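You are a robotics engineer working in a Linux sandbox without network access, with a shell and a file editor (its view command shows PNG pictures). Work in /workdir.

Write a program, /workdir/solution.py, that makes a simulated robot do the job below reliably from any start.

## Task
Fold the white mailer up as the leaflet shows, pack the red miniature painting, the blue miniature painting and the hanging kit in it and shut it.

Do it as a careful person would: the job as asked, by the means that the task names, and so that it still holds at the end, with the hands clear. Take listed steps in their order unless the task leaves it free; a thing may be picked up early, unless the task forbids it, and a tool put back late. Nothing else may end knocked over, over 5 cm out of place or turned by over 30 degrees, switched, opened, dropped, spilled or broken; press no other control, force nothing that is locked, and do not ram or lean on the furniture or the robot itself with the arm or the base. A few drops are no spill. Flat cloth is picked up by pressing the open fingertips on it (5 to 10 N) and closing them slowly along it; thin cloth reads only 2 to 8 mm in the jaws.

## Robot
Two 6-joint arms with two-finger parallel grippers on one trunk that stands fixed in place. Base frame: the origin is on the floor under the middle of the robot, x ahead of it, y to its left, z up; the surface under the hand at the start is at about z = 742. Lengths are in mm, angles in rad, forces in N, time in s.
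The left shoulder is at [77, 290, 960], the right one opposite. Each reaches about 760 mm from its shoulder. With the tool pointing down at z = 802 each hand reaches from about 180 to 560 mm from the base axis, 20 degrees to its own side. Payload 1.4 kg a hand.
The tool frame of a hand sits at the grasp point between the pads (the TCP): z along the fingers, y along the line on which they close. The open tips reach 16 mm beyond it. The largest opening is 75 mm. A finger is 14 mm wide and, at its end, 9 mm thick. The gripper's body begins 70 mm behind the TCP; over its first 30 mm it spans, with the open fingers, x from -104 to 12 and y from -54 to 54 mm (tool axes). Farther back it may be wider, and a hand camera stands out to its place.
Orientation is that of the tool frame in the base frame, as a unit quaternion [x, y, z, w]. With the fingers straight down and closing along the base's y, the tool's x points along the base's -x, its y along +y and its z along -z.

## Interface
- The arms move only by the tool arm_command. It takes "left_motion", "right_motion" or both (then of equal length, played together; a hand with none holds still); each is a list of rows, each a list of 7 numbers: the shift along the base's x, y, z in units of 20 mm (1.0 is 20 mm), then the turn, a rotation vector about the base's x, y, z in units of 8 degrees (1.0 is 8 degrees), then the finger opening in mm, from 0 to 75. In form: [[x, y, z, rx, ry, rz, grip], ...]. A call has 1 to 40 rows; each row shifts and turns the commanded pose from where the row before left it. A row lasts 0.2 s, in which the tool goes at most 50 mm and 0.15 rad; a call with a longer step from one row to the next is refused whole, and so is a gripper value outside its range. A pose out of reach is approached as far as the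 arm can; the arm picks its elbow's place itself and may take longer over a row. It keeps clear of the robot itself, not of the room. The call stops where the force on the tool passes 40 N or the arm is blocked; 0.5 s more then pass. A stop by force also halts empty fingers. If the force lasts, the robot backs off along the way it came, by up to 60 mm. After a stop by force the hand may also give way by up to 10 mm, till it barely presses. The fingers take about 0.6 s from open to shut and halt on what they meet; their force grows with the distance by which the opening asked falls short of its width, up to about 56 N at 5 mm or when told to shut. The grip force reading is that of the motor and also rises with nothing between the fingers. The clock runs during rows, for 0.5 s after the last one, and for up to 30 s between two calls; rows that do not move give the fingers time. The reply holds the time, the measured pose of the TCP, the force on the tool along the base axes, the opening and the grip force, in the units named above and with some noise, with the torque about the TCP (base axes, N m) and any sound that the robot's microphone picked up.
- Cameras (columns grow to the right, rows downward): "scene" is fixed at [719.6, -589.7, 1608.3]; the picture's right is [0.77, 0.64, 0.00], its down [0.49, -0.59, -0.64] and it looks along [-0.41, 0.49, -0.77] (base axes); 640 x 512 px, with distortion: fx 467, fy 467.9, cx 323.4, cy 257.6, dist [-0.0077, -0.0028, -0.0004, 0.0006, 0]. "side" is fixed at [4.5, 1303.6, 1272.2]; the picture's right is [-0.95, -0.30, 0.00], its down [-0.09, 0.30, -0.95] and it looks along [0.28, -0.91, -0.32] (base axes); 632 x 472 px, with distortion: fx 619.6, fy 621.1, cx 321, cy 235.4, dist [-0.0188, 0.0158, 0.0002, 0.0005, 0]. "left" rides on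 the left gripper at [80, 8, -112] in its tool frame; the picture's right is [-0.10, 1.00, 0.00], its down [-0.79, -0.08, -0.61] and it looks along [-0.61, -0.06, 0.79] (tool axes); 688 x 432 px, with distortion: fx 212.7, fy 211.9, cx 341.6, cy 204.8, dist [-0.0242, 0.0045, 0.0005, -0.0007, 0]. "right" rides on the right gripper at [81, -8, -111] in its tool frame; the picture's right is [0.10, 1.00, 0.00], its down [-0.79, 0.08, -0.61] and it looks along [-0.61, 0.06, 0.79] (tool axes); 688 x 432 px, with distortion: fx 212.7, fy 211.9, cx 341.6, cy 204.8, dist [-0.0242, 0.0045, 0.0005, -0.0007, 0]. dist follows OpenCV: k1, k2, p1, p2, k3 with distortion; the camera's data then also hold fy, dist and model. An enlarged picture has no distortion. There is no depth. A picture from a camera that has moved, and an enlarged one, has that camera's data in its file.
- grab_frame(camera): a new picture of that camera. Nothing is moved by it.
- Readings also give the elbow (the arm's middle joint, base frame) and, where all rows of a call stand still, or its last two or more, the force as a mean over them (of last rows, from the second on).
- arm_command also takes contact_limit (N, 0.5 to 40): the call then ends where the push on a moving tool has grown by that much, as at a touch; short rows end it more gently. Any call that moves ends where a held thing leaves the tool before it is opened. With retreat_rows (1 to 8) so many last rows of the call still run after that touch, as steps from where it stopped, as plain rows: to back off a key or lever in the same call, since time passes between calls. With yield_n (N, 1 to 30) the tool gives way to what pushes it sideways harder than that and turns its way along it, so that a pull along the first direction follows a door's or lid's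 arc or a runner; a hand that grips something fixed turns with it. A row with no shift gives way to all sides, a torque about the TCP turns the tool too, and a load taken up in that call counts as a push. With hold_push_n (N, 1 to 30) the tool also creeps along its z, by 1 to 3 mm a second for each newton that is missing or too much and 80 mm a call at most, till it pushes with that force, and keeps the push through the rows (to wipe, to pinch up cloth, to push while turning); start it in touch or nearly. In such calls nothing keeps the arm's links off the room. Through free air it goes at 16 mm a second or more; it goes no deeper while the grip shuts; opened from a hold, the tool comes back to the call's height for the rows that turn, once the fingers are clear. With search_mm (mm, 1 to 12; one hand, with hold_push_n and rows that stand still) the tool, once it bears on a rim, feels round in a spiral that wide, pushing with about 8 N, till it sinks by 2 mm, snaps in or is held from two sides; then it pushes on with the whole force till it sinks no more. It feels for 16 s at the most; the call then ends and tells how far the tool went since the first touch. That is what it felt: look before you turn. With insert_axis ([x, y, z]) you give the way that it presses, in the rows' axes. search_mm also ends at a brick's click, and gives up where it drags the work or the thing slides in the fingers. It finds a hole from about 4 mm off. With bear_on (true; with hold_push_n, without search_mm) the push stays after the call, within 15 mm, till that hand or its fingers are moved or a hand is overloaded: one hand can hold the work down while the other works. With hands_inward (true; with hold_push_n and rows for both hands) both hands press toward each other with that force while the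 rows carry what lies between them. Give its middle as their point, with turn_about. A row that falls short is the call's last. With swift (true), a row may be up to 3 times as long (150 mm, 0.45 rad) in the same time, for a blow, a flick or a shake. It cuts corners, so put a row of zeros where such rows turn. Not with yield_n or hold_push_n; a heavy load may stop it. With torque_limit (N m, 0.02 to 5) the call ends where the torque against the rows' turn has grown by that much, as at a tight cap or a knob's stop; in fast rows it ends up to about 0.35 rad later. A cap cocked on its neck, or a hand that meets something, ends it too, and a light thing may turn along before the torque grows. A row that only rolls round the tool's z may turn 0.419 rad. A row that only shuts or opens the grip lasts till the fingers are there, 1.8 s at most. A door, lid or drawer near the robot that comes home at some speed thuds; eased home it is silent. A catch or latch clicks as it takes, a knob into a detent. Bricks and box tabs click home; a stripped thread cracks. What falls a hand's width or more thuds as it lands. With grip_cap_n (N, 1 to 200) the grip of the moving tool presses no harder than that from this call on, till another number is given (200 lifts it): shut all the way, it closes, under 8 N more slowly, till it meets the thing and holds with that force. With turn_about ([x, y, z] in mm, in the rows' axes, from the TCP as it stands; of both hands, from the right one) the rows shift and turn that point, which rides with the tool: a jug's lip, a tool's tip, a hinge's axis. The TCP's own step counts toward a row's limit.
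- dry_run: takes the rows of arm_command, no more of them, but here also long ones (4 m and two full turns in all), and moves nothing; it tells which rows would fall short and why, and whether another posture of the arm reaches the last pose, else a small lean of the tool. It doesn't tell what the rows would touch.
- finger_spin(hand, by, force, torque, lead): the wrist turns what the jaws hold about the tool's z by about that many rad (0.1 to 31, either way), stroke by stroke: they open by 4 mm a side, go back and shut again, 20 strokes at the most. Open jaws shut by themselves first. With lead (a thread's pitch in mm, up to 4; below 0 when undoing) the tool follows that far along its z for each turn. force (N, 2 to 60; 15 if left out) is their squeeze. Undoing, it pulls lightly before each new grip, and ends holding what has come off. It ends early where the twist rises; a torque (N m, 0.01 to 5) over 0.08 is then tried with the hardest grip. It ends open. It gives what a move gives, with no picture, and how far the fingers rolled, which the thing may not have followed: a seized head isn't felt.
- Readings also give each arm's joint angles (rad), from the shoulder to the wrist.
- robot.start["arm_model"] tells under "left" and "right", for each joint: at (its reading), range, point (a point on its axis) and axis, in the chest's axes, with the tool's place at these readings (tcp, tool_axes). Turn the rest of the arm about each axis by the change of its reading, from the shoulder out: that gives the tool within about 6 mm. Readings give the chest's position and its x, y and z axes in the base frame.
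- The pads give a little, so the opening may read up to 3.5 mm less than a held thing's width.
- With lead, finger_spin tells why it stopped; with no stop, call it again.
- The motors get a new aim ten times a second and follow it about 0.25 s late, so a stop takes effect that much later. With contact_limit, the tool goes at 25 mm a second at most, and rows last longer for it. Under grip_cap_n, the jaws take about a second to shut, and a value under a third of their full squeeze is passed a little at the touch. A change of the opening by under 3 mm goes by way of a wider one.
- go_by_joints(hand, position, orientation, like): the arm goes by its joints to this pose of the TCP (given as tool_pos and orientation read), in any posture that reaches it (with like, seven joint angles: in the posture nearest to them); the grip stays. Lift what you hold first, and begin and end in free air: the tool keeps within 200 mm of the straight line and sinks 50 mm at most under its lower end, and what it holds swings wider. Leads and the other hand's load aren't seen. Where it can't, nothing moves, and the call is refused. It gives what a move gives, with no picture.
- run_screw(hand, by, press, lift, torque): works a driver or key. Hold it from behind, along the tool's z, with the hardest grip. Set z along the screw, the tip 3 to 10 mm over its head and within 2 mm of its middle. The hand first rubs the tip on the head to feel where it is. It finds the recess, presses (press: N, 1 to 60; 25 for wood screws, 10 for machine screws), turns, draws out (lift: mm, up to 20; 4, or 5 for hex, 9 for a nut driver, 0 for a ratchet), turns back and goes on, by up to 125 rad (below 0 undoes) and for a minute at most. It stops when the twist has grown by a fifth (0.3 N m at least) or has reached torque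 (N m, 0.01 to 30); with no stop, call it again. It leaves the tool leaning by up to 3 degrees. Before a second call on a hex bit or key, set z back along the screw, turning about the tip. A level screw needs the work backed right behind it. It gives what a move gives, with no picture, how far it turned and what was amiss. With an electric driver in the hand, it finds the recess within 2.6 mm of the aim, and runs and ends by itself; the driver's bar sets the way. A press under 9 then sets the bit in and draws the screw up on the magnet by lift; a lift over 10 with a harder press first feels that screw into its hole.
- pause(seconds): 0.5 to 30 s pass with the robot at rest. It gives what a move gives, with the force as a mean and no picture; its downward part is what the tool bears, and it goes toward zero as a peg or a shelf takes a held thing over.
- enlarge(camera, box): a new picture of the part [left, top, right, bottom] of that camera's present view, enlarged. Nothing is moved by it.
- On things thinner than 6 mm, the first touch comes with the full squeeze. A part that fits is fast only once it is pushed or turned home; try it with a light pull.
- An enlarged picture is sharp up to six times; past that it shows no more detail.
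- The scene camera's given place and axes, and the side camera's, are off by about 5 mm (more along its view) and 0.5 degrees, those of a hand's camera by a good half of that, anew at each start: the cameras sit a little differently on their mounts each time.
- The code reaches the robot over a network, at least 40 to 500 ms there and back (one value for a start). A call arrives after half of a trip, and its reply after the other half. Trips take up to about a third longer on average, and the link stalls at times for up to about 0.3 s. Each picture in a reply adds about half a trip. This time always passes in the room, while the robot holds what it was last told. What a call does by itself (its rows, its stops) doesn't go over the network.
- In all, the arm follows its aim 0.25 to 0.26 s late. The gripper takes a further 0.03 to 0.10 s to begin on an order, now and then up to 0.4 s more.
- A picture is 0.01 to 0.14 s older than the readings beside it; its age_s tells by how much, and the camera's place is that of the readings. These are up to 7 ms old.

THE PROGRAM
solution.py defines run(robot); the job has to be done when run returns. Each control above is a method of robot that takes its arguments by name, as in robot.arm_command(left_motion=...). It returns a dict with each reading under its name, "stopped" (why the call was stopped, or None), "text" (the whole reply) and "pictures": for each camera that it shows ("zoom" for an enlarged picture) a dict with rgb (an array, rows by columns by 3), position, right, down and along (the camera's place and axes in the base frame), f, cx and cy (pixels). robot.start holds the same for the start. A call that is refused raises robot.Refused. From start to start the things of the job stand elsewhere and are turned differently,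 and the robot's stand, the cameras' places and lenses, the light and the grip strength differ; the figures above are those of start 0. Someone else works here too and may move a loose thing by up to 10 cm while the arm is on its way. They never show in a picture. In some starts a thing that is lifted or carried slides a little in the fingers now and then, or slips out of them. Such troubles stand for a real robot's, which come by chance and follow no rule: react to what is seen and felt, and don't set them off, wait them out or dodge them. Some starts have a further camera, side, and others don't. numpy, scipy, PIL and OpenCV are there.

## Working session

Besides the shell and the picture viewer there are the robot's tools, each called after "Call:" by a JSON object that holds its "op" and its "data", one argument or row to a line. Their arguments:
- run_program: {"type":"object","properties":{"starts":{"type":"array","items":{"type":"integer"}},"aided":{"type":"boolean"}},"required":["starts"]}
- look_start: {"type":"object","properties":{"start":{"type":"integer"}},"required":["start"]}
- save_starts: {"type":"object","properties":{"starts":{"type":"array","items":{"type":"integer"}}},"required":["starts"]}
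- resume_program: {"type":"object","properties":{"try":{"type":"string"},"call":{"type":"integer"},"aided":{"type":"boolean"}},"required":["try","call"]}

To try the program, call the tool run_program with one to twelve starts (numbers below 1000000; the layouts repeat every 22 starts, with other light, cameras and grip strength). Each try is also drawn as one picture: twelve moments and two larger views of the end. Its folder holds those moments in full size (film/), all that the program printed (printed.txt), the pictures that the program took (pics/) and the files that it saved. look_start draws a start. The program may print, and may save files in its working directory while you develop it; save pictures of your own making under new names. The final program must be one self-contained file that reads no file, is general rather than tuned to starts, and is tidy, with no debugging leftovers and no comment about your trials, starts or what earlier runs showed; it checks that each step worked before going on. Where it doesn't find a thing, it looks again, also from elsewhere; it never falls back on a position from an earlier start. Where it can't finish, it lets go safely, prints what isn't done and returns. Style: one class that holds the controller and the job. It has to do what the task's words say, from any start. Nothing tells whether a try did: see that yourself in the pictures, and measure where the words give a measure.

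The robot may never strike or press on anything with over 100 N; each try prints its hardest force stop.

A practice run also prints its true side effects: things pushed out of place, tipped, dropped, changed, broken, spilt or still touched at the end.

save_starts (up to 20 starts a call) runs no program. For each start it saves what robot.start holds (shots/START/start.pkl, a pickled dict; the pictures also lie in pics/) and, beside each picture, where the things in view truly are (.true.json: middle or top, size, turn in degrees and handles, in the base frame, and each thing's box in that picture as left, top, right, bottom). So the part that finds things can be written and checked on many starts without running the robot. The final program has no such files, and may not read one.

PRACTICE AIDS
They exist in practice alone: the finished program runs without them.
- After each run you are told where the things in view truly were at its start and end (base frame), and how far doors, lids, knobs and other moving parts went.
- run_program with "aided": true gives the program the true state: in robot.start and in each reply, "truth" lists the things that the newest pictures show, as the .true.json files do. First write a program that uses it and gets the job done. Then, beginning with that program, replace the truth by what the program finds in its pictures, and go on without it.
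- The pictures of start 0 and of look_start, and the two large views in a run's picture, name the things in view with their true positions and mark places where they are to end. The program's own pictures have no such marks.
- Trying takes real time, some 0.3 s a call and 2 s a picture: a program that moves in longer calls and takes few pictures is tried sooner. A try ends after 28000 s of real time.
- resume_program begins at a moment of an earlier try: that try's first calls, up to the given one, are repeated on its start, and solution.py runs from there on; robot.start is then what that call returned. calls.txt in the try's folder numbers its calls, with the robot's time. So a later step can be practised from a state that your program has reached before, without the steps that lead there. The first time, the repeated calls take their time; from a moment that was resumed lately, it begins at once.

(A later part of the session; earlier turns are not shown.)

```bash
cd /workdir; cat src/c_eye.py src/d_cal.py
```

```text
    # ------------------------------------------------------------ pictures

    def picture(self, camera):
        view = dict(self.call('grab_frame', camera=camera)['pictures'][camera], camera=camera)
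        turn = Rotation.from_matrix(np.array([view['right'], view['down'], view['along']]).T).as_matrix()
        view['pose'] = inv(ROOM) @ pose(turn, view['position'])
        if camera in HANDS:
            view['joints'], view['mount'] = self.read_joints(camera), inv(self.read_pose(camera)) @ view['pose']
            view['pose'] = self.camera_pose(view, self.errors[camera])
        view['colour'] = view['rgb'].astype(np.float32)
        return view

    def camera_pose(self, view, errors):
        mount = view['mount'] @ pose(rot(np.radians(errors[18:21])), errors[21:24])
        return self.true_pose(view['camera'], view['joints'], errors) @ mount

    @staticmethod
    def project(view, points, camera=None):
        """Pixels of points; those behind the lens or far out of its field land far off the picture."""
        camera = view['pose'] if camera is None else camera
        local = (np.asarray(points, float) - camera[:3, 3]) @ camera[:3, :3]
        depth = np.maximum(local[..., 2], 1e-3)
        x, y = np.clip(local[..., 0] / depth, -50, 50), np.clip(local[..., 1] / depth, -50, 50)
        k1, k2, p1, p2, k3 = view.get('dist', (0, 0, 0, 0, 0))
        r2 = np.minimum(x * x + y * y, 5)
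        gain = 1 + r2 * (k1 + r2 * (k2 + r2 * k3))
        x, y = x * gain + 2 * p1 * x * y + p2 * (r2 + 2 * x * x), y * gain + p1 * (r2 + 2 * y * y) + 2 * p2 * x * y
        return np.stack([view['f'] * x + view['cx'], view.get('fy', view['f']) * y + view['cy']], -1)

    @staticmethod
    def sample(view, pixels):
        """Colours at pixels; black off the picture."""
        where = [pixels[..., 1], pixels[..., 0]]
        return np.stack([map_coordinates(view['colour'][..., band], where, order=1) for band in range(3)], -1)

    @staticmethod
    def warmth(colour):
        return (colour[..., 0] - colour[..., 2]) / (colour.sum(-1) + 10)

    def is_wood(self, colour):
        return (self.warmth(colour) > 0.095) & (colour[..., 0] > 45)

    def is_card(self, colour):
        return (np.abs(self.warmth(colour)) < 0.085) & (colour[..., 2] > 85)

    # ------------------------------------------------------------ the mailer's shape

    @staticmethod
    def panel_poses(bend):
        """For each panel, the motion that takes it from the flat blank's middle plane to its place."""
        poses = {}
        for name, (parent, point, axis, _) in PANELS.items():
            turn, point = rot(np.radians(bend[name]) * np.r_[axis, 0.]), np.r_[point, 0.]
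            above = poses[parent] if parent else pose(np.eye(3), (0, 0, CARD / 2))
            poses[name] = above @ pose(turn, point - turn @ point)
        return poses

    def placed(self, box, bend):
        return box @ np.array(list(self.panel_poses(bend).values()))

    @staticmethod
    def rim(name, spacing):
        """Points along a panel's outline, and the outline's direction at each."""
        outline = np.array(PANELS[name][3], float)
        points, directions = [], []
        for start, end in zip(outline, np.roll(outline, -1, 0)):
            length = norm(end - start)
            count = max(1, int(length / spacing)) if length > 5 else 0
            points += [np.r_[start + (end - start) * (index + .5) / count, 0] for index in range(count)]
            directions += [np.r_[end - start, 0] / length] * count
        return np.array(points), np.array(directions)

    def survey(self):
        """The flat blank as a map of panel numbers, and its rims' points: their panels, places and directions."""
        chart = np.full((700, 700), -1, np.int32)
        for number, (*_, outline) in enumerate(PANELS.values()):
            cv2.fillPoly(chart, [np.round(np.array(outline) + 350).astype(np.int32)], number)
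        rims = [self.rim(name, 5) for name in PANELS]
        numbers = np.repeat(np.arange(len(rims)), [len(points) for points, _ in rims])
        return chart, numbers, *map(np.concatenate, zip(*rims))

    def depths(self, poses, eye, points):
        """For each panel and point, how far along the line of sight the panel lies (1: at the point)."""
        start = np.einsum('pji,pj->pi', poses[:, :3, :3], eye - poses[:, :3, 3])[:, None]
        rays = (points - eye) @ poses[:, :3, :3]
        depth = -start[..., 2] / (rays[..., 2] + 1e-9)
        x, y = (np.clip(start[..., axis] + depth * rays[..., axis] + 350.5, 0, 699).astype(int) for axis in (0, 1))
        return np.where((self.chart[y, x] == np.arange(len(poses))[:, None]) & (depth > 0), depth, np.inf)

    def contour(self, view, poses, camera=None):
        """The card's edges that a view must show; `clear` are those with no other card behind them."""
        camera = view['pose'] if camera is None else camera
        eye, turns, numbers = camera[:3, 3], poses[self.rim_panel, :3, :3], self.rim_panel
        points = np.einsum('nij,nj->ni', turns, self.rim_point) + poses[numbers, :3, 3]
        along, normal = np.einsum('nij,nj->ni', turns, self.rim_direction), turns[:, :, 2]
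        distance = norm(points - eye, axis=1)
        across = np.cross(points - eye, along) * np.sign(((eye - points) * normal).sum(1))[:, None]
        across /= norm(across, axis=1)[:, None] + 1e-9
        side = np.sign((across * normal).sum(1)) * CARD / 2
        shown = self.depths(poses, eye, points).min(0) > 1 - 5 / distance
        points = points + side[:, None] * normal
        behind = self.depths(poses, eye, points + across * (3.5 * distance / view['f'])[:, None])
        depth, facing = behind.min(0), np.abs((poses[behind.argmin(0), :3, 2] * normal).sum(1))
        pixels = self.project(view, points, camera)
        tangent = self.project(view, points + along, camera) - pixels
        length = norm(tangent, axis=1)
        outward = np.c_[-tangent[:, 1], tangent[:, 0]] / (length[:, None] + 1e-9)
        outward *= np.sign(((eye - points) * normal).sum(1))[:, None]
        shown &= ((pixels > 6) & (pixels < np.array(view['rgb'].shape[1::-1]) - 7)).all(1)
        shown &= (depth - 1) * distance > np.where(facing < 0.8, GAP, 25)
        local = self.rim_point + side[:, None] * (0, 0, 1)
        return Contour(*(part[shown] for part in (numbers, local, pixels, outward, length, np.isinf(depth))))

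    def edges(self, view, pixels, outward, reach):
        """Seeks the step from card to table along each direction; tells where it was found and how far off."""
        offsets = np.arange(-reach - 4, reach + 4.01, 0.5)
        colour = self.sample(view, pixels[:, None] + offsets[None, :, None] * outward[:, None])
        step = colour[:, 6:-10, 2] - colour[:, 10:-6, 2]
        fitting = (self.warmth(colour[:, 2:-14]) < 0.08) & self.is_wood(colour[:, 16:])
        score = np.where(fitting, step / (1 + (offsets[8:-8] / reach) ** 2), 0)
        rows, best = np.arange(len(pixels)), score.argmax(1)
        found = (score[rows, best] > 14) & (best > 0) & (best < score.shape[1] - 1)
        best = np.clip(best, 1, score.shape[1] - 2)
        before, peak, after = (step[rows, best + index] for index in (-1, 0, 1))
        fine = np.clip((before - after) / (2 * (before - 2 * peak + after) - 1e-6), -1, 1)
        return found, offsets[8:-8][best] + fine / 2

    def search_blank(self, views):
        """The flat blank's rough pose, and how well it matches (0 to 1)."""
        cell = 5
        xs, ys = np.arange(-700, 701, cell), np.arange(50, 901, cell)
        grid = np.stack(np.meshgrid(xs, ys, [CARD]), -1)[:, :, 0]
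        colours = [self.sample(view, self.project(view, grid)) for view in views]
        votes = sum(self.is_card(colour).astype(float) - self.is_wood(colour) for colour in colours)
        votes = np.clip(votes, -1, 1)
        matches = []
        for heading in range(-180, 180, 4):
            shape = np.zeros((141, 141), np.uint8)
            for *_, outline in PANELS.values():
                corners = np.array(outline) @ spin('z', heading)[:2, :2].T / cell + 70
                cv2.fillPoly(shape, [np.round(corners).astype(np.int32)], 1)
            border = cv2.dilate(shape, np.ones((13, 13))) - shape
            score = fftconvolve(votes, (shape / shape.sum() - border / border.sum())[::-1, ::-1], 'same') / 2
            row, column = np.unravel_index(score.argmax(), score.shape)
            matches.append((score[row, column], xs[column], ys[row], heading))
        score, *place = max(matches)
        return flat(*place), score

    def fit_camera(self, view):
        """The camera's pose in the frame of the flat blank, with a weight matrix; None if the fit is poor."""
        camera = inv(self.box) @ view['pose']
        for reach in (28, 16, 8, 4, 3):
            panels, points, pixels, outward, _, clear = self.contour(view, self.placed(np.eye(4), self.bend), camera)
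            found, offsets = self.edges(view, pixels, outward, reach)
            found &= clear & ~np.isin(panels, [list(PANELS).index(name) for name in LID_PANELS])
            if found.sum() < 50:
                return None
            points, outward = points[found] + (0, 0, CARD / 2), outward[found]
            seen = pixels[found] + offsets[found, None] * outward

            def misses(change):
                moved = camera @ pose(rot(change[:3] / 200), change[3:])
                return ((self.project(view, points, moved) - seen) * outward).sum(1)

            change, left, weight = refine(misses, np.zeros(6), 5, reach / 6)
            camera = camera @ pose(rot(change[:3] / 200), change[3:])
        if np.median(np.abs(left)) > 0.4:
            return None
        spread = inv(weight) + np.diag([.3, .3, .3, .4, .4, .4]) ** 2
        return camera, inv(np.linalg.cholesky(spread))

    def fit_errors(self, sightings):
        """Fits the errors of both arms and the blank's pose to the camera poses that the blank revealed."""
        expected = np.repeat([1.5, .6, .7, 4, .3, 2.5], [6, 6, 3, 3, 3, 3])

        def misses(guess):
            errors, box = dict(zip(HANDS, guess[3:].reshape(2, 24))), flat(*guess[:3])
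            parts = [errors[hand] / expected for hand in HANDS]
            for view, camera, weight in sightings:
                gap = inv(box @ camera) @ self.camera_pose(view, errors[view['camera']])
                parts.append(weight @ np.r_[200 * unrot(gap), gap[:3, 3]])
            return np.concatenate(parts)

        guess = refine(misses, np.r_[unflat(self.box), self.errors['left'], self.errors['right']], 1, 1e3)[0]
        guess, left, _ = refine(misses, guess, 3, 3)
        self.box, self.errors = flat(*guess[:3]), dict(zip(HANDS, guess[3:].reshape(2, 24)))
        return norm(left[48:].reshape(-1, 6), axis=1)

    def prepare(self, view):
        """Adds to a view where it shows wood and the robot, and how its brightness slopes."""
        colour = cv2.GaussianBlur(view['colour'], (0, 0), 0.7)
        robot = ((colour.max(-1) < 85) & (self.warmth(colour) < 0.07)).astype(np.uint8)
        view['free'] = cv2.dilate(cv2.morphologyEx(robot, cv2.MORPH_OPEN, np.ones((5, 5))), np.ones((7, 7))) == 0
        view['wood'] = cv2.morphologyEx(self.is_wood(colour).astype(np.uint8), cv2.MORPH_OPEN, np.ones((3, 3)))
        view['slope'] = np.stack(np.gradient(np.log(colour[..., 2] + 20))[::-1], -1)
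        return view

    def evidence(self, views, box, bend):
        """How well the views bear a shape out: edges count for it, and their lack or wood in its place against it."""
        poses, total = self.placed(box, bend), 0
        for view in views:
            _, _, pixels, outward, length, _ = self.contour(view, poses)
            x, y = np.round(pixels + np.array([-3, -1, 0, 1])[:, None, None] * outward).astype(int).transpose(2, 0, 1)
            slope = view['slope'][y[1:], x[1:]]
            step = np.abs((slope * outward).sum(-1)) - np.abs(slope[..., 0] * outward[:, 1] - slope[..., 1] * outward[:, 0])
            votes = np.clip((step * [[.7], [1], [.7]]).max(0) / 0.02 - 0.6, -0.6, None)
            votes = np.minimum(votes, 1 + votes / 10) - 1.5 * view['wood'][y[0], x[0]]
            total += (votes * np.minimum(length, 0.8) * view['free'][y[2], x[2]]).sum()
        return total

    def fit_box(self, views, box, bend, names, reaches):
        """Fits the mailer's pose and the named creases to its outline against the table; tells the share found."""
        for reach in reaches:
            sights, count = [], 0
            for view in views:
                panels, points, pixels, outward, _, clear = self.contour(view, self.placed(box, bend))
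                found, offsets = self.edges(view, pixels, outward, reach)
                found &= clear
                sights.append((view, panels[found], np.c_[points, np.ones(len(points))][found],
                               (pixels + offsets[:, None] * outward)[found], outward[found]))
                count += found.sum()

            def changed(change):
                return box @ flat(*change[:3]), {**bend, **{name: bend[name] + more for name, more in zip(names, change[3:])}}

            def misses(change):
                poses = self.placed(*changed(change))
                return np.concatenate([((self.project(view, np.einsum('nij,nj->ni', poses[panels, :3], points)) - seen)
                                        * outward).sum(1) for view, panels, points, seen, outward in sights]
                                      + [change * np.r_[[.1] * 3, [.4] * len(names)]])

            change, left, _ = refine(misses, np.zeros(3 + len(names)), 3, max(0.7, reach / 5))
            box, bend = changed(change)
        return box, bend, (np.abs(left) < 1).sum()

    def scan(self, views, box, bend, name, span):
        """The angle of one crease that the views bear out best, within a span of its present one."""
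        low, high = next(limits for kind, limits in PLAY.items() if name.endswith(kind))
        for step, width in ((2 if name in ('back', 'lid') else 4, span), (1, 3)):
            angles = [angle for angle in bend[name] + np.arange(-width, width + 1, step) if low <= angle <= high]
            bend = max(({**bend, name: angle} for angle in angles or [np.clip(bend[name], low, high)]),
                       key=lambda trial: self.evidence(views, box, trial) - abs(trial[name] - bend[name]) / 100)
        return bend

    def fit_mailer(self, views, names, bend):
        """The mailer's pose and shape, starting from a guess at its creases, of which the named may be far off."""
        walls = ['back'] if bend['back'] > 20 else ['front'] if bend['front'] > 20 else []
        box, bend, _ = self.fit_box(views, self.box, bend, walls, (24, 12, 6, 3))
        for span in (240, 12):
            for name in names:
                bend = self.scan(views, box, bend, name, span)
            box, bend, found = self.fit_box(views, box, bend, walls, (4, 2))
        return self.evidence(views, box, bend), found, box, bend

    # ------------------------------------------------------------ finding the goods

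    def spot(self, view, name, base=0.0):
        """One of the goods as a view shows it, lying at a height: its pose and the fit's miss; None if unseen."""
        hue, saturation, value = np.moveaxis(cv2.cvtColor(view['rgb'], cv2.COLOR_RGB2HSV_FULL).astype(float), -1, 0)
        size, (middle, spread, vivid) = GOODS[name]
        mask = (np.abs(wrap(hue * 360 / 256 - middle)) < spread) & (saturation > vivid) & (value > 35)
        mask = cv2.morphologyEx(mask.astype(np.uint8), cv2.MORPH_CLOSE, np.ones((3, 3)))
        mask = cv2.morphologyEx(mask, cv2.MORPH_OPEN, np.ones((3, 3)))
        corners = np.array(list(itertools.product((-.5, .5), (-.5, .5), (0, 1)))) * size + (0, 0, base)
        directions, fits = polar(1, np.arange(0, 360, 10)), []
        for patch in sorted(cv2.findContours(mask, cv2.RETR_EXTERNAL, cv2.CHAIN_APPROX_SIMPLE)[0], key=cv2.contourArea)[-4:]:
            pixels = patch[:, 0].astype(float)
            ray = np.r_[((pixels.min(0) + pixels.max(0)) / 2 - (view['cx'], view['cy'])) / view['f'], 1]
            depth = (base + 8 - view['pose'][2, 3]) / (view['pose'][2, :3] @ ray)
            x, y, _ = carry(view['pose'], ray * depth)
            if depth < 0 or abs(x) > 640 or not 150 < y < 720 or cv2.contourArea(patch) * (depth / view['f']) ** 2 < 700:
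                continue
            extent = (pixels @ directions).max(0) + 0.5

            def misses(guess):
                return (self.project(view, carry(flat(*guess), corners)) @ directions).max(0) - extent

            for heading in (0, 45, 90, 135):
                place, left, _ = refine(misses, (x, y, heading), 8, 1.5)
                fits.append((np.abs(left).mean() * depth / view['f'], *place))
        if not fits or min(fits)[0] > 12:
            return None
        return flat(*min(fits)[1:]), min(fits)[0]
    # ------------------------------------------------------------ getting ready

    def rest_pose(self, hand):
        return self.aim(hand, (265, 365, 200), 25, 5, -5)

    def rest(self, hands=HANDS):
        self.travel({hand: (self.rest_pose(hand), 75) for hand in hands})

    def calibrate(self):
        """Finds the flat blank, then learns the errors of arms and cameras by viewing it from many sides."""
        for hand in HANDS:
            self.anchor(hand)
        self.move({hand: (self.rest_pose(hand), 75) for hand in HANDS})
        views = [self.picture(camera) for camera in (*HANDS, 'scene')]
        self.box, match = self.search_blank(views)
        if match < 0.4:
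            raise Failure('the flat mailer is not to be seen')
        stands = [((170, 400, 150), 0, 0, 90), ((100, 410, 110), 35, 10, 90), ((130, 460, 120), 10, 30, 45),
                  ((240, 380, 110), -25, 15, 20), ((130, 340, 100), 10, 0, -30), ((90, 330, 90), 45, 0, 0),
                  ((150, 280, 120), 5, -28, 85), ((130, 330, 150), 0, -12, 30)]
        sightings, views = [], views[:2]
        for count, stand in enumerate([None] + stands):
            if stand:
                self.move({hand: self.aim(hand, *stand) for hand in HANDS})
                for hand in HANDS:
                    wanted = self.motor_joints(hand, self.aim(hand, *stand))[0]
                    self.droop[hand] += np.clip(wanted - self.read_joints(hand), -.015, .015) / count
                views = [self.picture(hand) for hand in HANDS]
            fits = [(view, self.fit_camera(view)) for view in views]
            sightings += [(view, *fit) for view, fit in fits if fit]
            if sightings:
                left = self.fit_errors(sightings)
        self.note('calibrated', len(sightings), left, *map(np.degrees,self.droop.values()), unflat(self.box))

    def note(self, *words):
        pass

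    mark = sync = note
```

```bash
cd /workdir; cat src/e_fold.py
```

```text
    # ------------------------------------------------------------ folding

    @staticmethod
    def sided(hand, x, y, heading=0.0):
        """A frame on the table, written for the right hand and mirrored for the left."""
        return flat(SIGN[hand] * x, y, SIGN[hand] * heading)

    def press(self, hand, goal, frame, push, opening=None, across=0.0):
        """Comes down on a pose from just above it, then builds up a downward push without sliding."""
        self.move({hand: (up(12) @ goal, opening)}, frame, settle=2)
        self.move({hand: [up(-6) @ goal] * 3}, frame, step=7)
        self.move({hand: Stop(goal, None, (0, 0, -push), across)}, frame, step=8)

    def standing(self, hand, point, lean, pitch, roll):
        """The pose at which shut fingertips stand on a point of the mailer's upper face."""
        x, y, _ = carry(self.box, (*point, 0))
        goal = self.aim(hand, (SIGN[hand] * x, y, CARD), lean, pitch, roll)
        return up(np.abs(goal[2, :2]) @ (6, PAD)) @ goal

    def pinning(self, hand, goal):
        """A place above a standing pose, and the stop that presses there as hard as the soft wrist allows."""
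        joints = self.motor_joints(hand, goal)[0]
        sag = norm((self.order_pose(hand, joints + self.wind_up(hand, joints, (0, 0, -15), 0, 0)) - goal)[:3, 3]) / 15
        return up(50) @ goal @ up(-35), Stop(goal, None, (0, 0, -min(24, 115 / sag)))

    def card(self, bend, names=PANELS):
        """Panels at the given angles as a hull."""
        poses, parts = self.panel_poses({**self.bend, **bend}), {}
        for name in names:
            rim = self.rim(name, 8)[0]
            rings = [rim.mean(0) + share * (rim[::skip] - rim.mean(0)) for share, skip in ((1, 1), (.7, 2), (.35, 4))]
            parts[name] = carry(self.box @ poses[name], np.concatenate(rings)), CARD / 2
        return parts

    @staticmethod
    def on_side(outer, rolled, along, off):
        """(x, z) of a point on the right side's inner wall, `off` from its outer face."""
        whole = outer + rolled
        return (np.array([93.5, CARD / 2]) + polar(73, outer) + polar(6.5, outer + rolled / 2)
                + polar(along, whole) + polar(off, whole - 90))

    def finger(self, hand, place, push, lean, pitch, roll):
        """A stop with the inner edge of the shut fingertips at (x, z), pushing with a force in that plane."""
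        across = -PAD * np.sign(np.cos(np.radians(roll)))
        return Stop(self.aim(hand, (place[0], 0, place[1]), lean, pitch, roll, across), 0,
                    (SIGN[hand] * push[0], 0, push[1]), across)

    def behind(self, hand, angle, normal, axial, *stance):
        """A stop with the fingers behind the edge of a wall whose crease is the frame's y axis."""
        place = polar(WALL, angle) + polar(CARD / 2, angle - 90) + (0, CARD / 2) - polar(18, max(90, angle))
        return self.finger(hand, place, polar(normal, angle + 90) - polar(axial, angle), *stance)

    def on_front(self, hand, lean, pitch, roll, radius=42, tilt=0, push=(0, 0)):
        """A stop with the front wall between the jaws and the floor tilted up about its back crease."""
        x, z = polar(113, tilt) + polar(radius, 90 - lean)
        goal = flat(0, 56.5, -90 * SIGN[hand]) @ self.aim(hand, (x, 0, z), lean, pitch, roll)
        return Stop(goal, None, (0, -push[0], push[1]))

    def behind_back(self, angle, lean, normal, axial):
        """A stop with the left fingertips behind the back wall, just below the lid's crease."""
        stop = self.finger('left', polar(62, angle) + polar(CARD / 2, angle - 90) + (0, CARD / 2),
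                           polar(normal, angle + 90) - polar(axial, angle), lean, 10, 0)
        frame = flat(0, 56.5, -90)
        return stop._replace(pose=frame @ stop.pose, push=frame[:3, :3] @ stop.push)

    def lifting(self, hand, side, *stance):
        """The moves that flick the front wall up by friction on its edge, and those that then bend it over."""
        def at(x, z, lean=-3, push=(0, 0)):
            return self.finger(hand, (x, z), push, lean, *stance)

        def placed(along, stops):
            frame = self.box @ flat(side * along, -56.5, -90 * SIGN[hand])
            return [stop._replace(pose=frame @ stop.pose, push=frame[:3, :3] @ stop.push) for stop in stops]

        flick = placed(-26, [at(81, 60), at(81, 8), at(81, -4), at(73, -1, -3, (-8.5, -4)), at(73, -1, -3, (-6.5, -4)),
                             at(73, 10, -3, (-6.5, 0))]
                       + [at(*polar(WALL, angle), lean, polar(normal, angle + 90) - polar(6, angle))
                          for angle, normal, lean in ((25, 1.7, 0), (52, 2.7, 5))] + [at(66, 38, 5), at(85, 25, 8)])
        stroke = placed(60, [at(85, 60, 8), at(85, 25, 8), at(82, 8, 8)] + [self.behind(hand, *stop, *stance) for stop in (
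            (22, 0, 3, 8), (45, 2.4, 3, 10), (70, 3.4, 1, 12), (95, 5, 1, 15), (108, 6, 2, 15), (85, 2, 0, 15),
            (50, 0, 0, 12))] + [at(60, 110, 8)])
        return flick, stroke

    def plan_front(self):
        """Ways to lift the front wall, best first: the hand that does it, its moves, and where the other stands."""
        swept = [self.card({'front': angle}, ('front', 'left front ear', 'right front ear')) for angle in (60, 90, 120)]
        lifts, plans = [], []
        for hand, pitch, roll, side in itertools.product(HANDS, (-8, -20, 5, 20), (0, 180), (1, -1)):
            flick, stroke = self.lifting(hand, side, pitch, roll)
            keys = [flick[1], flick[7], stroke[2], stroke[7]]
            room = min(30, *(self.margin(hand, stop.pose) for stop in keys)) - abs(pitch + 5) / 5
            lifts.append((room, hand, side, flick, stroke))
        for room, hand, side, flick, stroke in sorted(lifts, key=lambda lift: -lift[0])[:8]:
            lifters = [self.hull(hand, self.wound(hand, stop), 0) for stop in (flick[4], flick[7], stroke[7])]
            for lean, pitch, roll in itertools.product((55, 40, 20), (0, 25, -20), (0, 45)):
                goal = self.standing(OTHER[hand], (-42 * side, 22), lean, pitch, roll)
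                above, pin = self.pinning(OTHER[hand], goal)
                holders = [self.hull(OTHER[hand], place, 0) for place in (goal, self.wound(OTHER[hand], pin))]
                if all(lifters) and all(holders):
                    gaps = [(self.gap(holder, lifter) - 45) / 2 for lifter in lifters for holder in holders]
                    gaps += [2 * self.gap(holders[0], card) for card in swept] + [self.trunk_gap(holders[1]) - 10]
                    gaps += [self.margin(OTHER[hand], place) for place in (goal, above)]
                    plans.append((min(room, *gaps) - pin.push[2], hand, flick, stroke, above, pin))
        return sorted(plans, key=lambda plan: -plan[0])

    def raise_front(self):
        """Lifts the front wall off the table and creases it, so that the mailer can be held by it."""
        for room, hand, flick, stroke, above, pin in self.plan_front():
            holder = OTHER[hand]
            if self.can_do((holder, self.way(holder, above) + [pin.pose, pin]),
                           (hand, self.way(hand, flick[0]) + flick[1:] + stroke)):
                break
            self.note('refused', room, hand)
        else:
            raise Failure('the front wall is out of reach')
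        self.note('plan', room, hand, pin.push)
        self.travel({holder: (above, 0)})
        self.press(holder, pin.pose, np.eye(4), -pin.push[2])
        if self.bend['front'] < 12:
            self.travel({hand: flick[0]})
            self.move({hand: flick[1]}, settle=1)
            for first, last, step in ((2, 3, 5), (3, 5, 12), (5, 8, 6), (8, 10, 15)):
                self.move({hand: flick[first:last]}, step=step)
            self.note('flicked')
        else:
            self.travel({hand: stroke[0]})
        self.move({hand: stroke[1:3]}, step=20)
        self.move({hand: stroke[3:8]}, step=12)
        self.note('stroked')
        self.move({hand: stroke[8:]}, step=20)
        self.move({holder: [pin.pose, up(12) @ pin.pose, above]})
        self.rest()
        self.bend['front'] = 55

    def route(self, goal):
        """Poses of the mailer on its way to a goal: it first slides there, then turns."""
        start = unflat(self.box)
        count, turn = int(norm(goal[:2] - start[:2]) / 40) + 1, wrap(goal[2] - start[2])
        slide = np.linspace(start, (*goal[:2], start[2]), count + 1)
        return [flat(*place) for place in np.r_[slide, np.linspace(slide[-1], slide[-1] + (0, 0, turn),
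                                                                   int(abs(turn) / 6) + 2)[1:]]]

    def pinch_front(self, hand, pitch, roll):
        lean = np.clip(88 - self.bend['front'], 0, 30)
        self.travel({hand: (self.on_front(hand, lean, pitch, roll, 115).pose, 55)}, self.box)
        self.move({hand: self.on_front(hand, lean, pitch, roll)}, self.box, settle=1)
        return 1 < self.jaws(hand, 0) < 6

    def pull(self, hand, pitch, roll, route, lean):
        """Takes the mailer along a route by its front wall, lifted a little."""
        grip = self.on_front(hand, lean, pitch, roll).pose
        self.move({hand: [up(8) @ place @ grip for place in route + route[-1:]] + [route[-1] @ grip]}, step=25, turn=.1)
        self.box = route[-1]

    def release_front(self, hand, pitch, roll, lean):
        self.jaws(hand, 45)
        self.move({hand: self.on_front(hand, lean, pitch, roll, 115)}, self.box)

    def drag(self, goal, last, hands=HANDS[::-1]):
        """Brings the mailer to a goal in as many grips as it takes, and keeps the last grip."""
        for _ in range(5):
            route, lean = self.route(np.array(goal, float)), np.clip(88 - self.bend['front'], 0, 20)

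            def length(stance):
                return len(list(itertools.takewhile(lambda place: min(
                    self.margin(stance[0], place @ self.on_front(stance[0], lean, *stance[1:], radius).pose, 45)
                    for radius in (42, 115)) > 8, route)))

            stances = [last] + list(itertools.product(hands, (0, 15, -15, 30), (180, 0)))
            stance = last if length(last) == len(route) else max(stances, key=length)
            self.note('drag', stance, length(stance), len(route))
            self.travel({OTHER[stance[0]]: self.aim(OTHER[stance[0]], (420, 300, 230), 0, 0, 20)})
            if self.pinch_front(*stance):
                self.pull(*stance, route[:length(stance)], lean)
                if stance == last and length(last) == len(route):
                    return
            self.release_front(*stance, lean)
            self.look()
        raise Failure('the mailer could not be turned')

    def fold_back(self):
        """The right hand holds the front wall throughout; the lid points to the left."""
        crease = self.box @ flat(0, 56.5, -90)

        def tilted(tilt, lean, normal=0):
            return self.on_front('right', lean, 30, 0, 42, tilt, polar(normal, tilt + 90))

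        def left(x, z, lean, pitch=0):
            return self.aim('left', (x, 0, z), lean, pitch, 0, PAD)

        self.travel({'left': (left(60, 80, 48), 0)}, crease)
        self.press('left', left(32, 4, 52), crease, 15)
        self.move({'right': [tilted(30, 0, 1.5), tilted(60, -5, 2.5), tilted(85, -12, 4), tilted(100, -16, 4.5)]},
                  self.box, step=15, turn=.08)
        self.note('rolled')
        self.move({'right': [tilted(80, -8, 2), tilted(50, 0)]}, self.box, step=20, turn=.1)
        self.move({'left': [left(32, 8, 52), left(130, 45, 52), left(270, 60, 58, 10), left(280, 20, 58, 10)]},
                  crease, step=40)
        self.move({'right': [tilted(25, 0), tilted(0, 0), tilted(0, -5, -4)]}, self.box, step=20, turn=.1)
        self.note('down')
        self.move({'left': left(110, 20, 60, 10)}, crease, step=40)
        for *stop, lean, against in ((45, 60, 0, 0, -5, 0), (70, 58, 2, 1.5, -5, 1), (92, 50, 5, 3, -3, 3),
                                     (115, 40, 6, 3, 20, 2), (140, 30, 7, 2, 48, 0), (168, 25, 10, 0, 55, 0)):
            self.move({'left': self.behind_back(*stop),
                       'right': self.on_front('right', lean, 30, 0, push=(-against, -5))}, self.box, step=15, turn=.08)
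        self.note('over')
        self.call('pause', seconds=30)
        self.move({'left': [self.behind_back(*stop) for stop in ((140, 30, 3, 0), (110, 42, 1, 0), (80, 50, 0, 0))]
                   + [flat(0, 56.5, -90) @ left(45, 20, 50, 10)]}, self.box)
        self.note('back set')

    def fold_front(self):
        """The left fingertips stand on the table behind the back wall, so that the mailer cannot slide."""
        self.press('left', self.aim('left', (16, 0, 0), 50, 10, 0, PAD), self.box @ flat(0, 56.5, -90), 12)
        self.move({'right': [self.on_front('right', lean, 30, 0, push=(0, -push))
                             for lean, push in ((20, 3), (-22, 6), (10, 2))]}, self.box, step=15, turn=.1)
        self.release_front('right', 30, 0, 10)
        self.note('free')
        crease = self.box @ flat(25, -56.5, -90)
        self.move({'right': [(self.aim('right', (75, 0, z), 5, 15), 0) for z in (95, 40)]}, crease)
        for stop in ((60, 0, 0, 5), (78, 2.5, 2, 3), (97, 5, 3.5, 5), (120, 6, 3, 12), (145, 7, 2, 18), (168, 8.5, 1, 20)):
            self.move({'right': self.behind('right', *stop, 15, 0)}, crease, step=12, turn=.08)
        self.note('over')
        self.call('pause', seconds=30)
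        self.move({'right': [self.behind('right', *stop, 15, 0) for stop in ((140, 3, 0, 18), (110, 1, 0, 12), (80, 0, 0, 5))]
                   + [self.aim('right', (30, 0, 120), 5, 15)]}, crease)
        self.note('front set')
        self.move({'left': [self.box @ flat(0, 56.5, -90) @ self.aim('left', (x, 0, z), 50, 10, 0, PAD)
                            for x, z in ((16, 0), (30, 15), (120, 80))]})
        self.rest()

    def touch(self, hand, point, normal, push, lean, pitch=0.0, roll=0.0, opening=0.0, finger=0):
        """A stop with fingertips on a face with this normal, pushing into it; written for the right hand.

        It is both fingertips, shut, or one of them (finger 1: the outer or far one, -1: the other).
        """
        axes, across = self.aim('right', (0, 0, 0), lean, pitch, roll)[:3, :2], finger * (opening + PAD) / 2
        middle = point + axes @ (np.clip(3 * normal @ axes, -1, 1) * (6, PAD / 2 if finger else PAD))
        return Stop(self.aim(hand, middle, lean, pitch, roll, across), opening, -push * normal * (SIGN[hand], 1, 1), across)

    def on_panel(self, hand, name, bend, x, y, off, push, *stance):
        """A stop on a panel's outer face, at a point of the flat blank; written for the right hand."""
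        bend = {**self.bend, **{key.replace(hand, 'right'): self.bend[key] for key in PANELS if hand in key}, **bend}
        motion = self.panel_poses(bend)[name]
        return self.touch(hand, carry(motion, (x, y, -CARD / 2 - off)), -motion[:3, 2], push, *stance)

    def on_wall(self, hand, angle):
        """The pose for holding the front wall, leaning at this angle, near the hand's own end of it."""
        return self.box @ pose(spin('x', 90 - angle), (0, -56.5, CARD / 2)) @ self.aim(hand, (50, 0, 50), 42, 0, 90)

    def grab_front(self, hand):
        """Takes hold of the front wall, stands it upright and presses the mailer to the table by it."""
        goal = self.on_wall(hand, self.bend['front'])
        self.travel({hand: (up(60) @ goal, 60)})
        self.move({hand: goal}, settle=2)
        self.jaws(hand, 0)
        self.move({hand: [Stop(self.on_wall(hand, angle), None, (0, 0, -8)) for angle in (self.bend['front'], 87)]}, step=8)
        self.bend['front'] = 87

    def let_go(self, hand):
        goal = self.on_wall(hand, 87)
        self.move({hand: [goal, (goal, 50), (goal, 50), (goal, 50), up(70) @ goal]})

    def fold_back_ear(self, hand):
        """Swings the ear round. The hand leans well out till its finger plates are ahead of the lid's wing."""
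        steps = ((self.bend[f'{hand} back ear'], 14, 54, 0, 3), (10, 15, 55, 6, 0), (35, 17, 53, 18, -9),
                 (60, 19, 50, 29, -14), (85, 24, 52, 38, -15), (110, 31, 52, 46, -12), (128, 35, 48, 49, -4),
                 (145, 30, 30, 47, 3), (162, 20, 14, 45, 2))

        def at(step, off=0, force=1):
            angle, height, *stance = steps[step]
            stop = self.on_panel(hand, 'right back ear', {'right back ear': angle}, 131, 56.5 + height, off,
                                 force * (0.8 + angle / 75), *stance)
            return stop._replace(push=stop.push + (0, 0, force * np.interp(angle, (0, 30, 90, 140), (0, 1, 1, 0))))

        first = at(0, 13, 0).pose
        self.travel({hand: (up(25) @ first @ up(-80), 0)}, self.box)
        self.move({hand: first}, self.box, settle=1)
        self.move({hand: [at(step) for step in range(len(steps))]}, self.box, step=12, turn=.1)
        self.note('back ear over')
        self.call('pause', seconds=3)
        self.move({hand: [at(7, 0, .5), at(6, 0, 0), at(5, 2, 0), at(4, 8, 0), at(4, 14, 0).pose @ up(-90)]}, self.box, step=15)
        self.note('back ear set')

    def fold_front_ear(self, hand):
        """Swings the ear round with the far finger of the open jaws, then squeezes it against its wall."""
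        def at(angle, force, off=0, height=35):
            x, y = (90, -56.5) + polar(40, angle) + polar(CARD / 2 + off, angle - 90)
            push = polar(force, angle + 90)
            across = 37.5 + PAD * (1 + np.cos(np.radians(angle))) / 2
            goal = self.aim(hand, (x, y, height), 45, 0, 90, across, -6 * np.sin(np.radians(angle)))
            return Stop(goal, 75, (SIGN[hand] * push[0], push[1], 0), across)

        start = self.bend[f'{hand} front ear']
        self.travel({hand: at(start, 0, 18, 110)}, self.box)
        self.move({hand: at(start, 0, 18)}, self.box, settle=1)
        self.move({hand: [at(*stop) for stop in ((start, 0), (35, 1.4), (70, 2.2), (100, 2.6), (130, 3))]}, self.box, step=12)
        self.move({hand: [(self.aim(hand, (x, -55, 35), 45, 0, 90), opening)
                          for x, opening in ((58, 60), (55, 40), (55, 20))]}, self.box, step=8)
        self.jaws(hand, 0, 15)
        self.note('front ear over')
        self.move({hand: [(self.aim(hand, (55, -55, z), 45, 0, 90), 75) for z in (35, 35, 35, 35, 110)]
                   + [self.aim(hand, (200, -30, 120), 45, 0, 45)]}, self.box, grip_cap_n=200)
        self.note('front ear set')

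    def nudge_back(self, hand):
        """Draws the back wall upright by its lid's wing."""
        def at(angle, off=0, push=0, x=122):
            return self.on_panel(hand, 'right wing', {'back': angle}, x, 196, off, push, 50, 8, 0)

        start = self.bend['back']
        self.travel({hand: at(start, 25, 0, 185)}, self.box)
        self.move({hand: [at(start, 25), at(start), at(82, 0, .4), at(89, 0, .6)]}, self.box, step=15)
        self.move({hand: [at(80)]}, self.box, step=5)
        self.move({hand: [at(80, 5), at(80, 5, 0, 190)]}, self.box, step=20)
        self.note('nudged')

    def roll_side(self, hand):
        """Scoops the side strip up while the other hand tips the mailer, and rolls it over the ears."""
        def on(outer, rolled, along, lean, opening=0, force=0, drag=0):
            across, whole = -opening / 2 - np.interp(rolled, (70, 110), (PAD, 0)), outer + rolled
            (x, z), push = self.on_side(outer, rolled, along, CARD / 2), polar(force, whole + 90) + polar(drag, whole)
            return Stop(self.aim(hand, (x, -8, z), lean, 22, 0, across), opening, (SIGN[hand] * push[0], 0, push[1]), across)

        edge, grip = self.box @ self.sided(hand, -93.5, 0), self.on_wall(OTHER[hand], 87)
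        self.travel({hand: on(18, 0, 110, 50)}, self.box)
        self.move({OTHER[hand]: [grip, up(1) @ edge @ pose(spin('y', -10 * SIGN[hand]), (0, 0, 0)) @ inv(edge) @ grip]},
                  turn=.06)
        self.move({hand: [on(7, 0, 95, 55), on(9, 0, 42, 55)]}, self.box, step=20)
        self.move({OTHER[hand]: [grip, Stop(grip, None, (0, 0, -8))]}, turn=.06, step=10)
        self.note('down')
        self.move({hand: [on(*stop) for stop in ((22, 0, 40, 52, 0, 1.8), (38, 0, 36, 45, 0, 1, -.5), (58, 0, 30, 35, 20, 1.4, -1),
                                                 (76, 0, 26, 28, 45, 1.8, -1), (88, 0, 24, 22, 55, 2))]}, self.box, step=12, turn=.08)
        self.note('up')
        for stop in ((90, 15, 24, 22, 55, 7, -3), (90, 32, 23, 20, 55, 12, -3), (90, 55, 24, 13, 55, 9, 0), (90, 80, 24, 5, 55, 8, 2),
                     (90, 100, 24, 2, 55, 8, 3), (90, 118, 28, 0, 55, 9, 3), (90, 137, 33, 0, 52, 8, 3), (90, 157, 36, 0, 38, 5, 2)):
            self.move({hand: on(*stop)}, self.box, step=10, turn=.08)
            if stop[1] == 100:
                self.call('pause', seconds=25)
            self.note(f'side {stop[1]}')

    def lock_side(self, hand):
        """Squeezes the rolled wall until its tabs are over their slots, then strokes them down till they click."""
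        def at(z):
            return self.aim(hand, (92, -12, z), -6, 23)

        clicks = self.clicks
        self.move({hand: (at(38), 38)}, self.box, step=6)
        for force in (12, 15, 10, 17):
            self.move({hand: [(at(20), 34)]}, self.box, step=6)
            width = self.jaws(hand, 0, force)
            self.note('squeezed')
            if width < 3:
                break
            if self.clicks == clicks:
                self.move({hand: [Stop(at(16), None, (0, 0, -2 * force))] * 3}, self.box, step=5)
                self.note('stroked')
                self.move({hand: [at(15), (at(15), 24), at(15), at(15)]}, self.box, step=8)
            if self.clicks > clicks:
                break
        self.move({hand: [(at(17), 40), at(17), at(17), at(100)]}, self.box, grip_cap_n=200)
        return self.clicks > clicks

    def seat_side(self, hand):
        goal = self.aim(hand, (87, -12, 78), 0, 23)
        self.move({hand: [(up(20) @ goal, 0)] * 4 + [goal]}, self.box, step=10)
        self.move({hand: [Stop(goal, None, (0, 0, -30))] * 5}, self.box, step=10)
        self.note('seating')
        self.move({hand: [goal, up(25) @ goal]}, self.box, step=15)
        self.note('seated')

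    def fold_end(self, hand):
        """Folds the ears and the double wall at one end, while the other hand holds the front wall."""
        self.grab_front(OTHER[hand])
        self.note('grabbed')
        self.fold_back_ear(hand)
        self.look([hand])
        self.fold_front_ear(hand)
        self.look([hand])
        for _ in range(3):
            if self.bend['back'] < 81:
                self.nudge_back(hand)
                self.look([hand])
        self.mark(f'{hand} ears')
        self.roll_side(hand)
        self.mark(f'{hand} rolled')
        self.note('locked', self.lock_side(hand))
        self.seat_side(hand)
        self.let_go(OTHER[hand])
```

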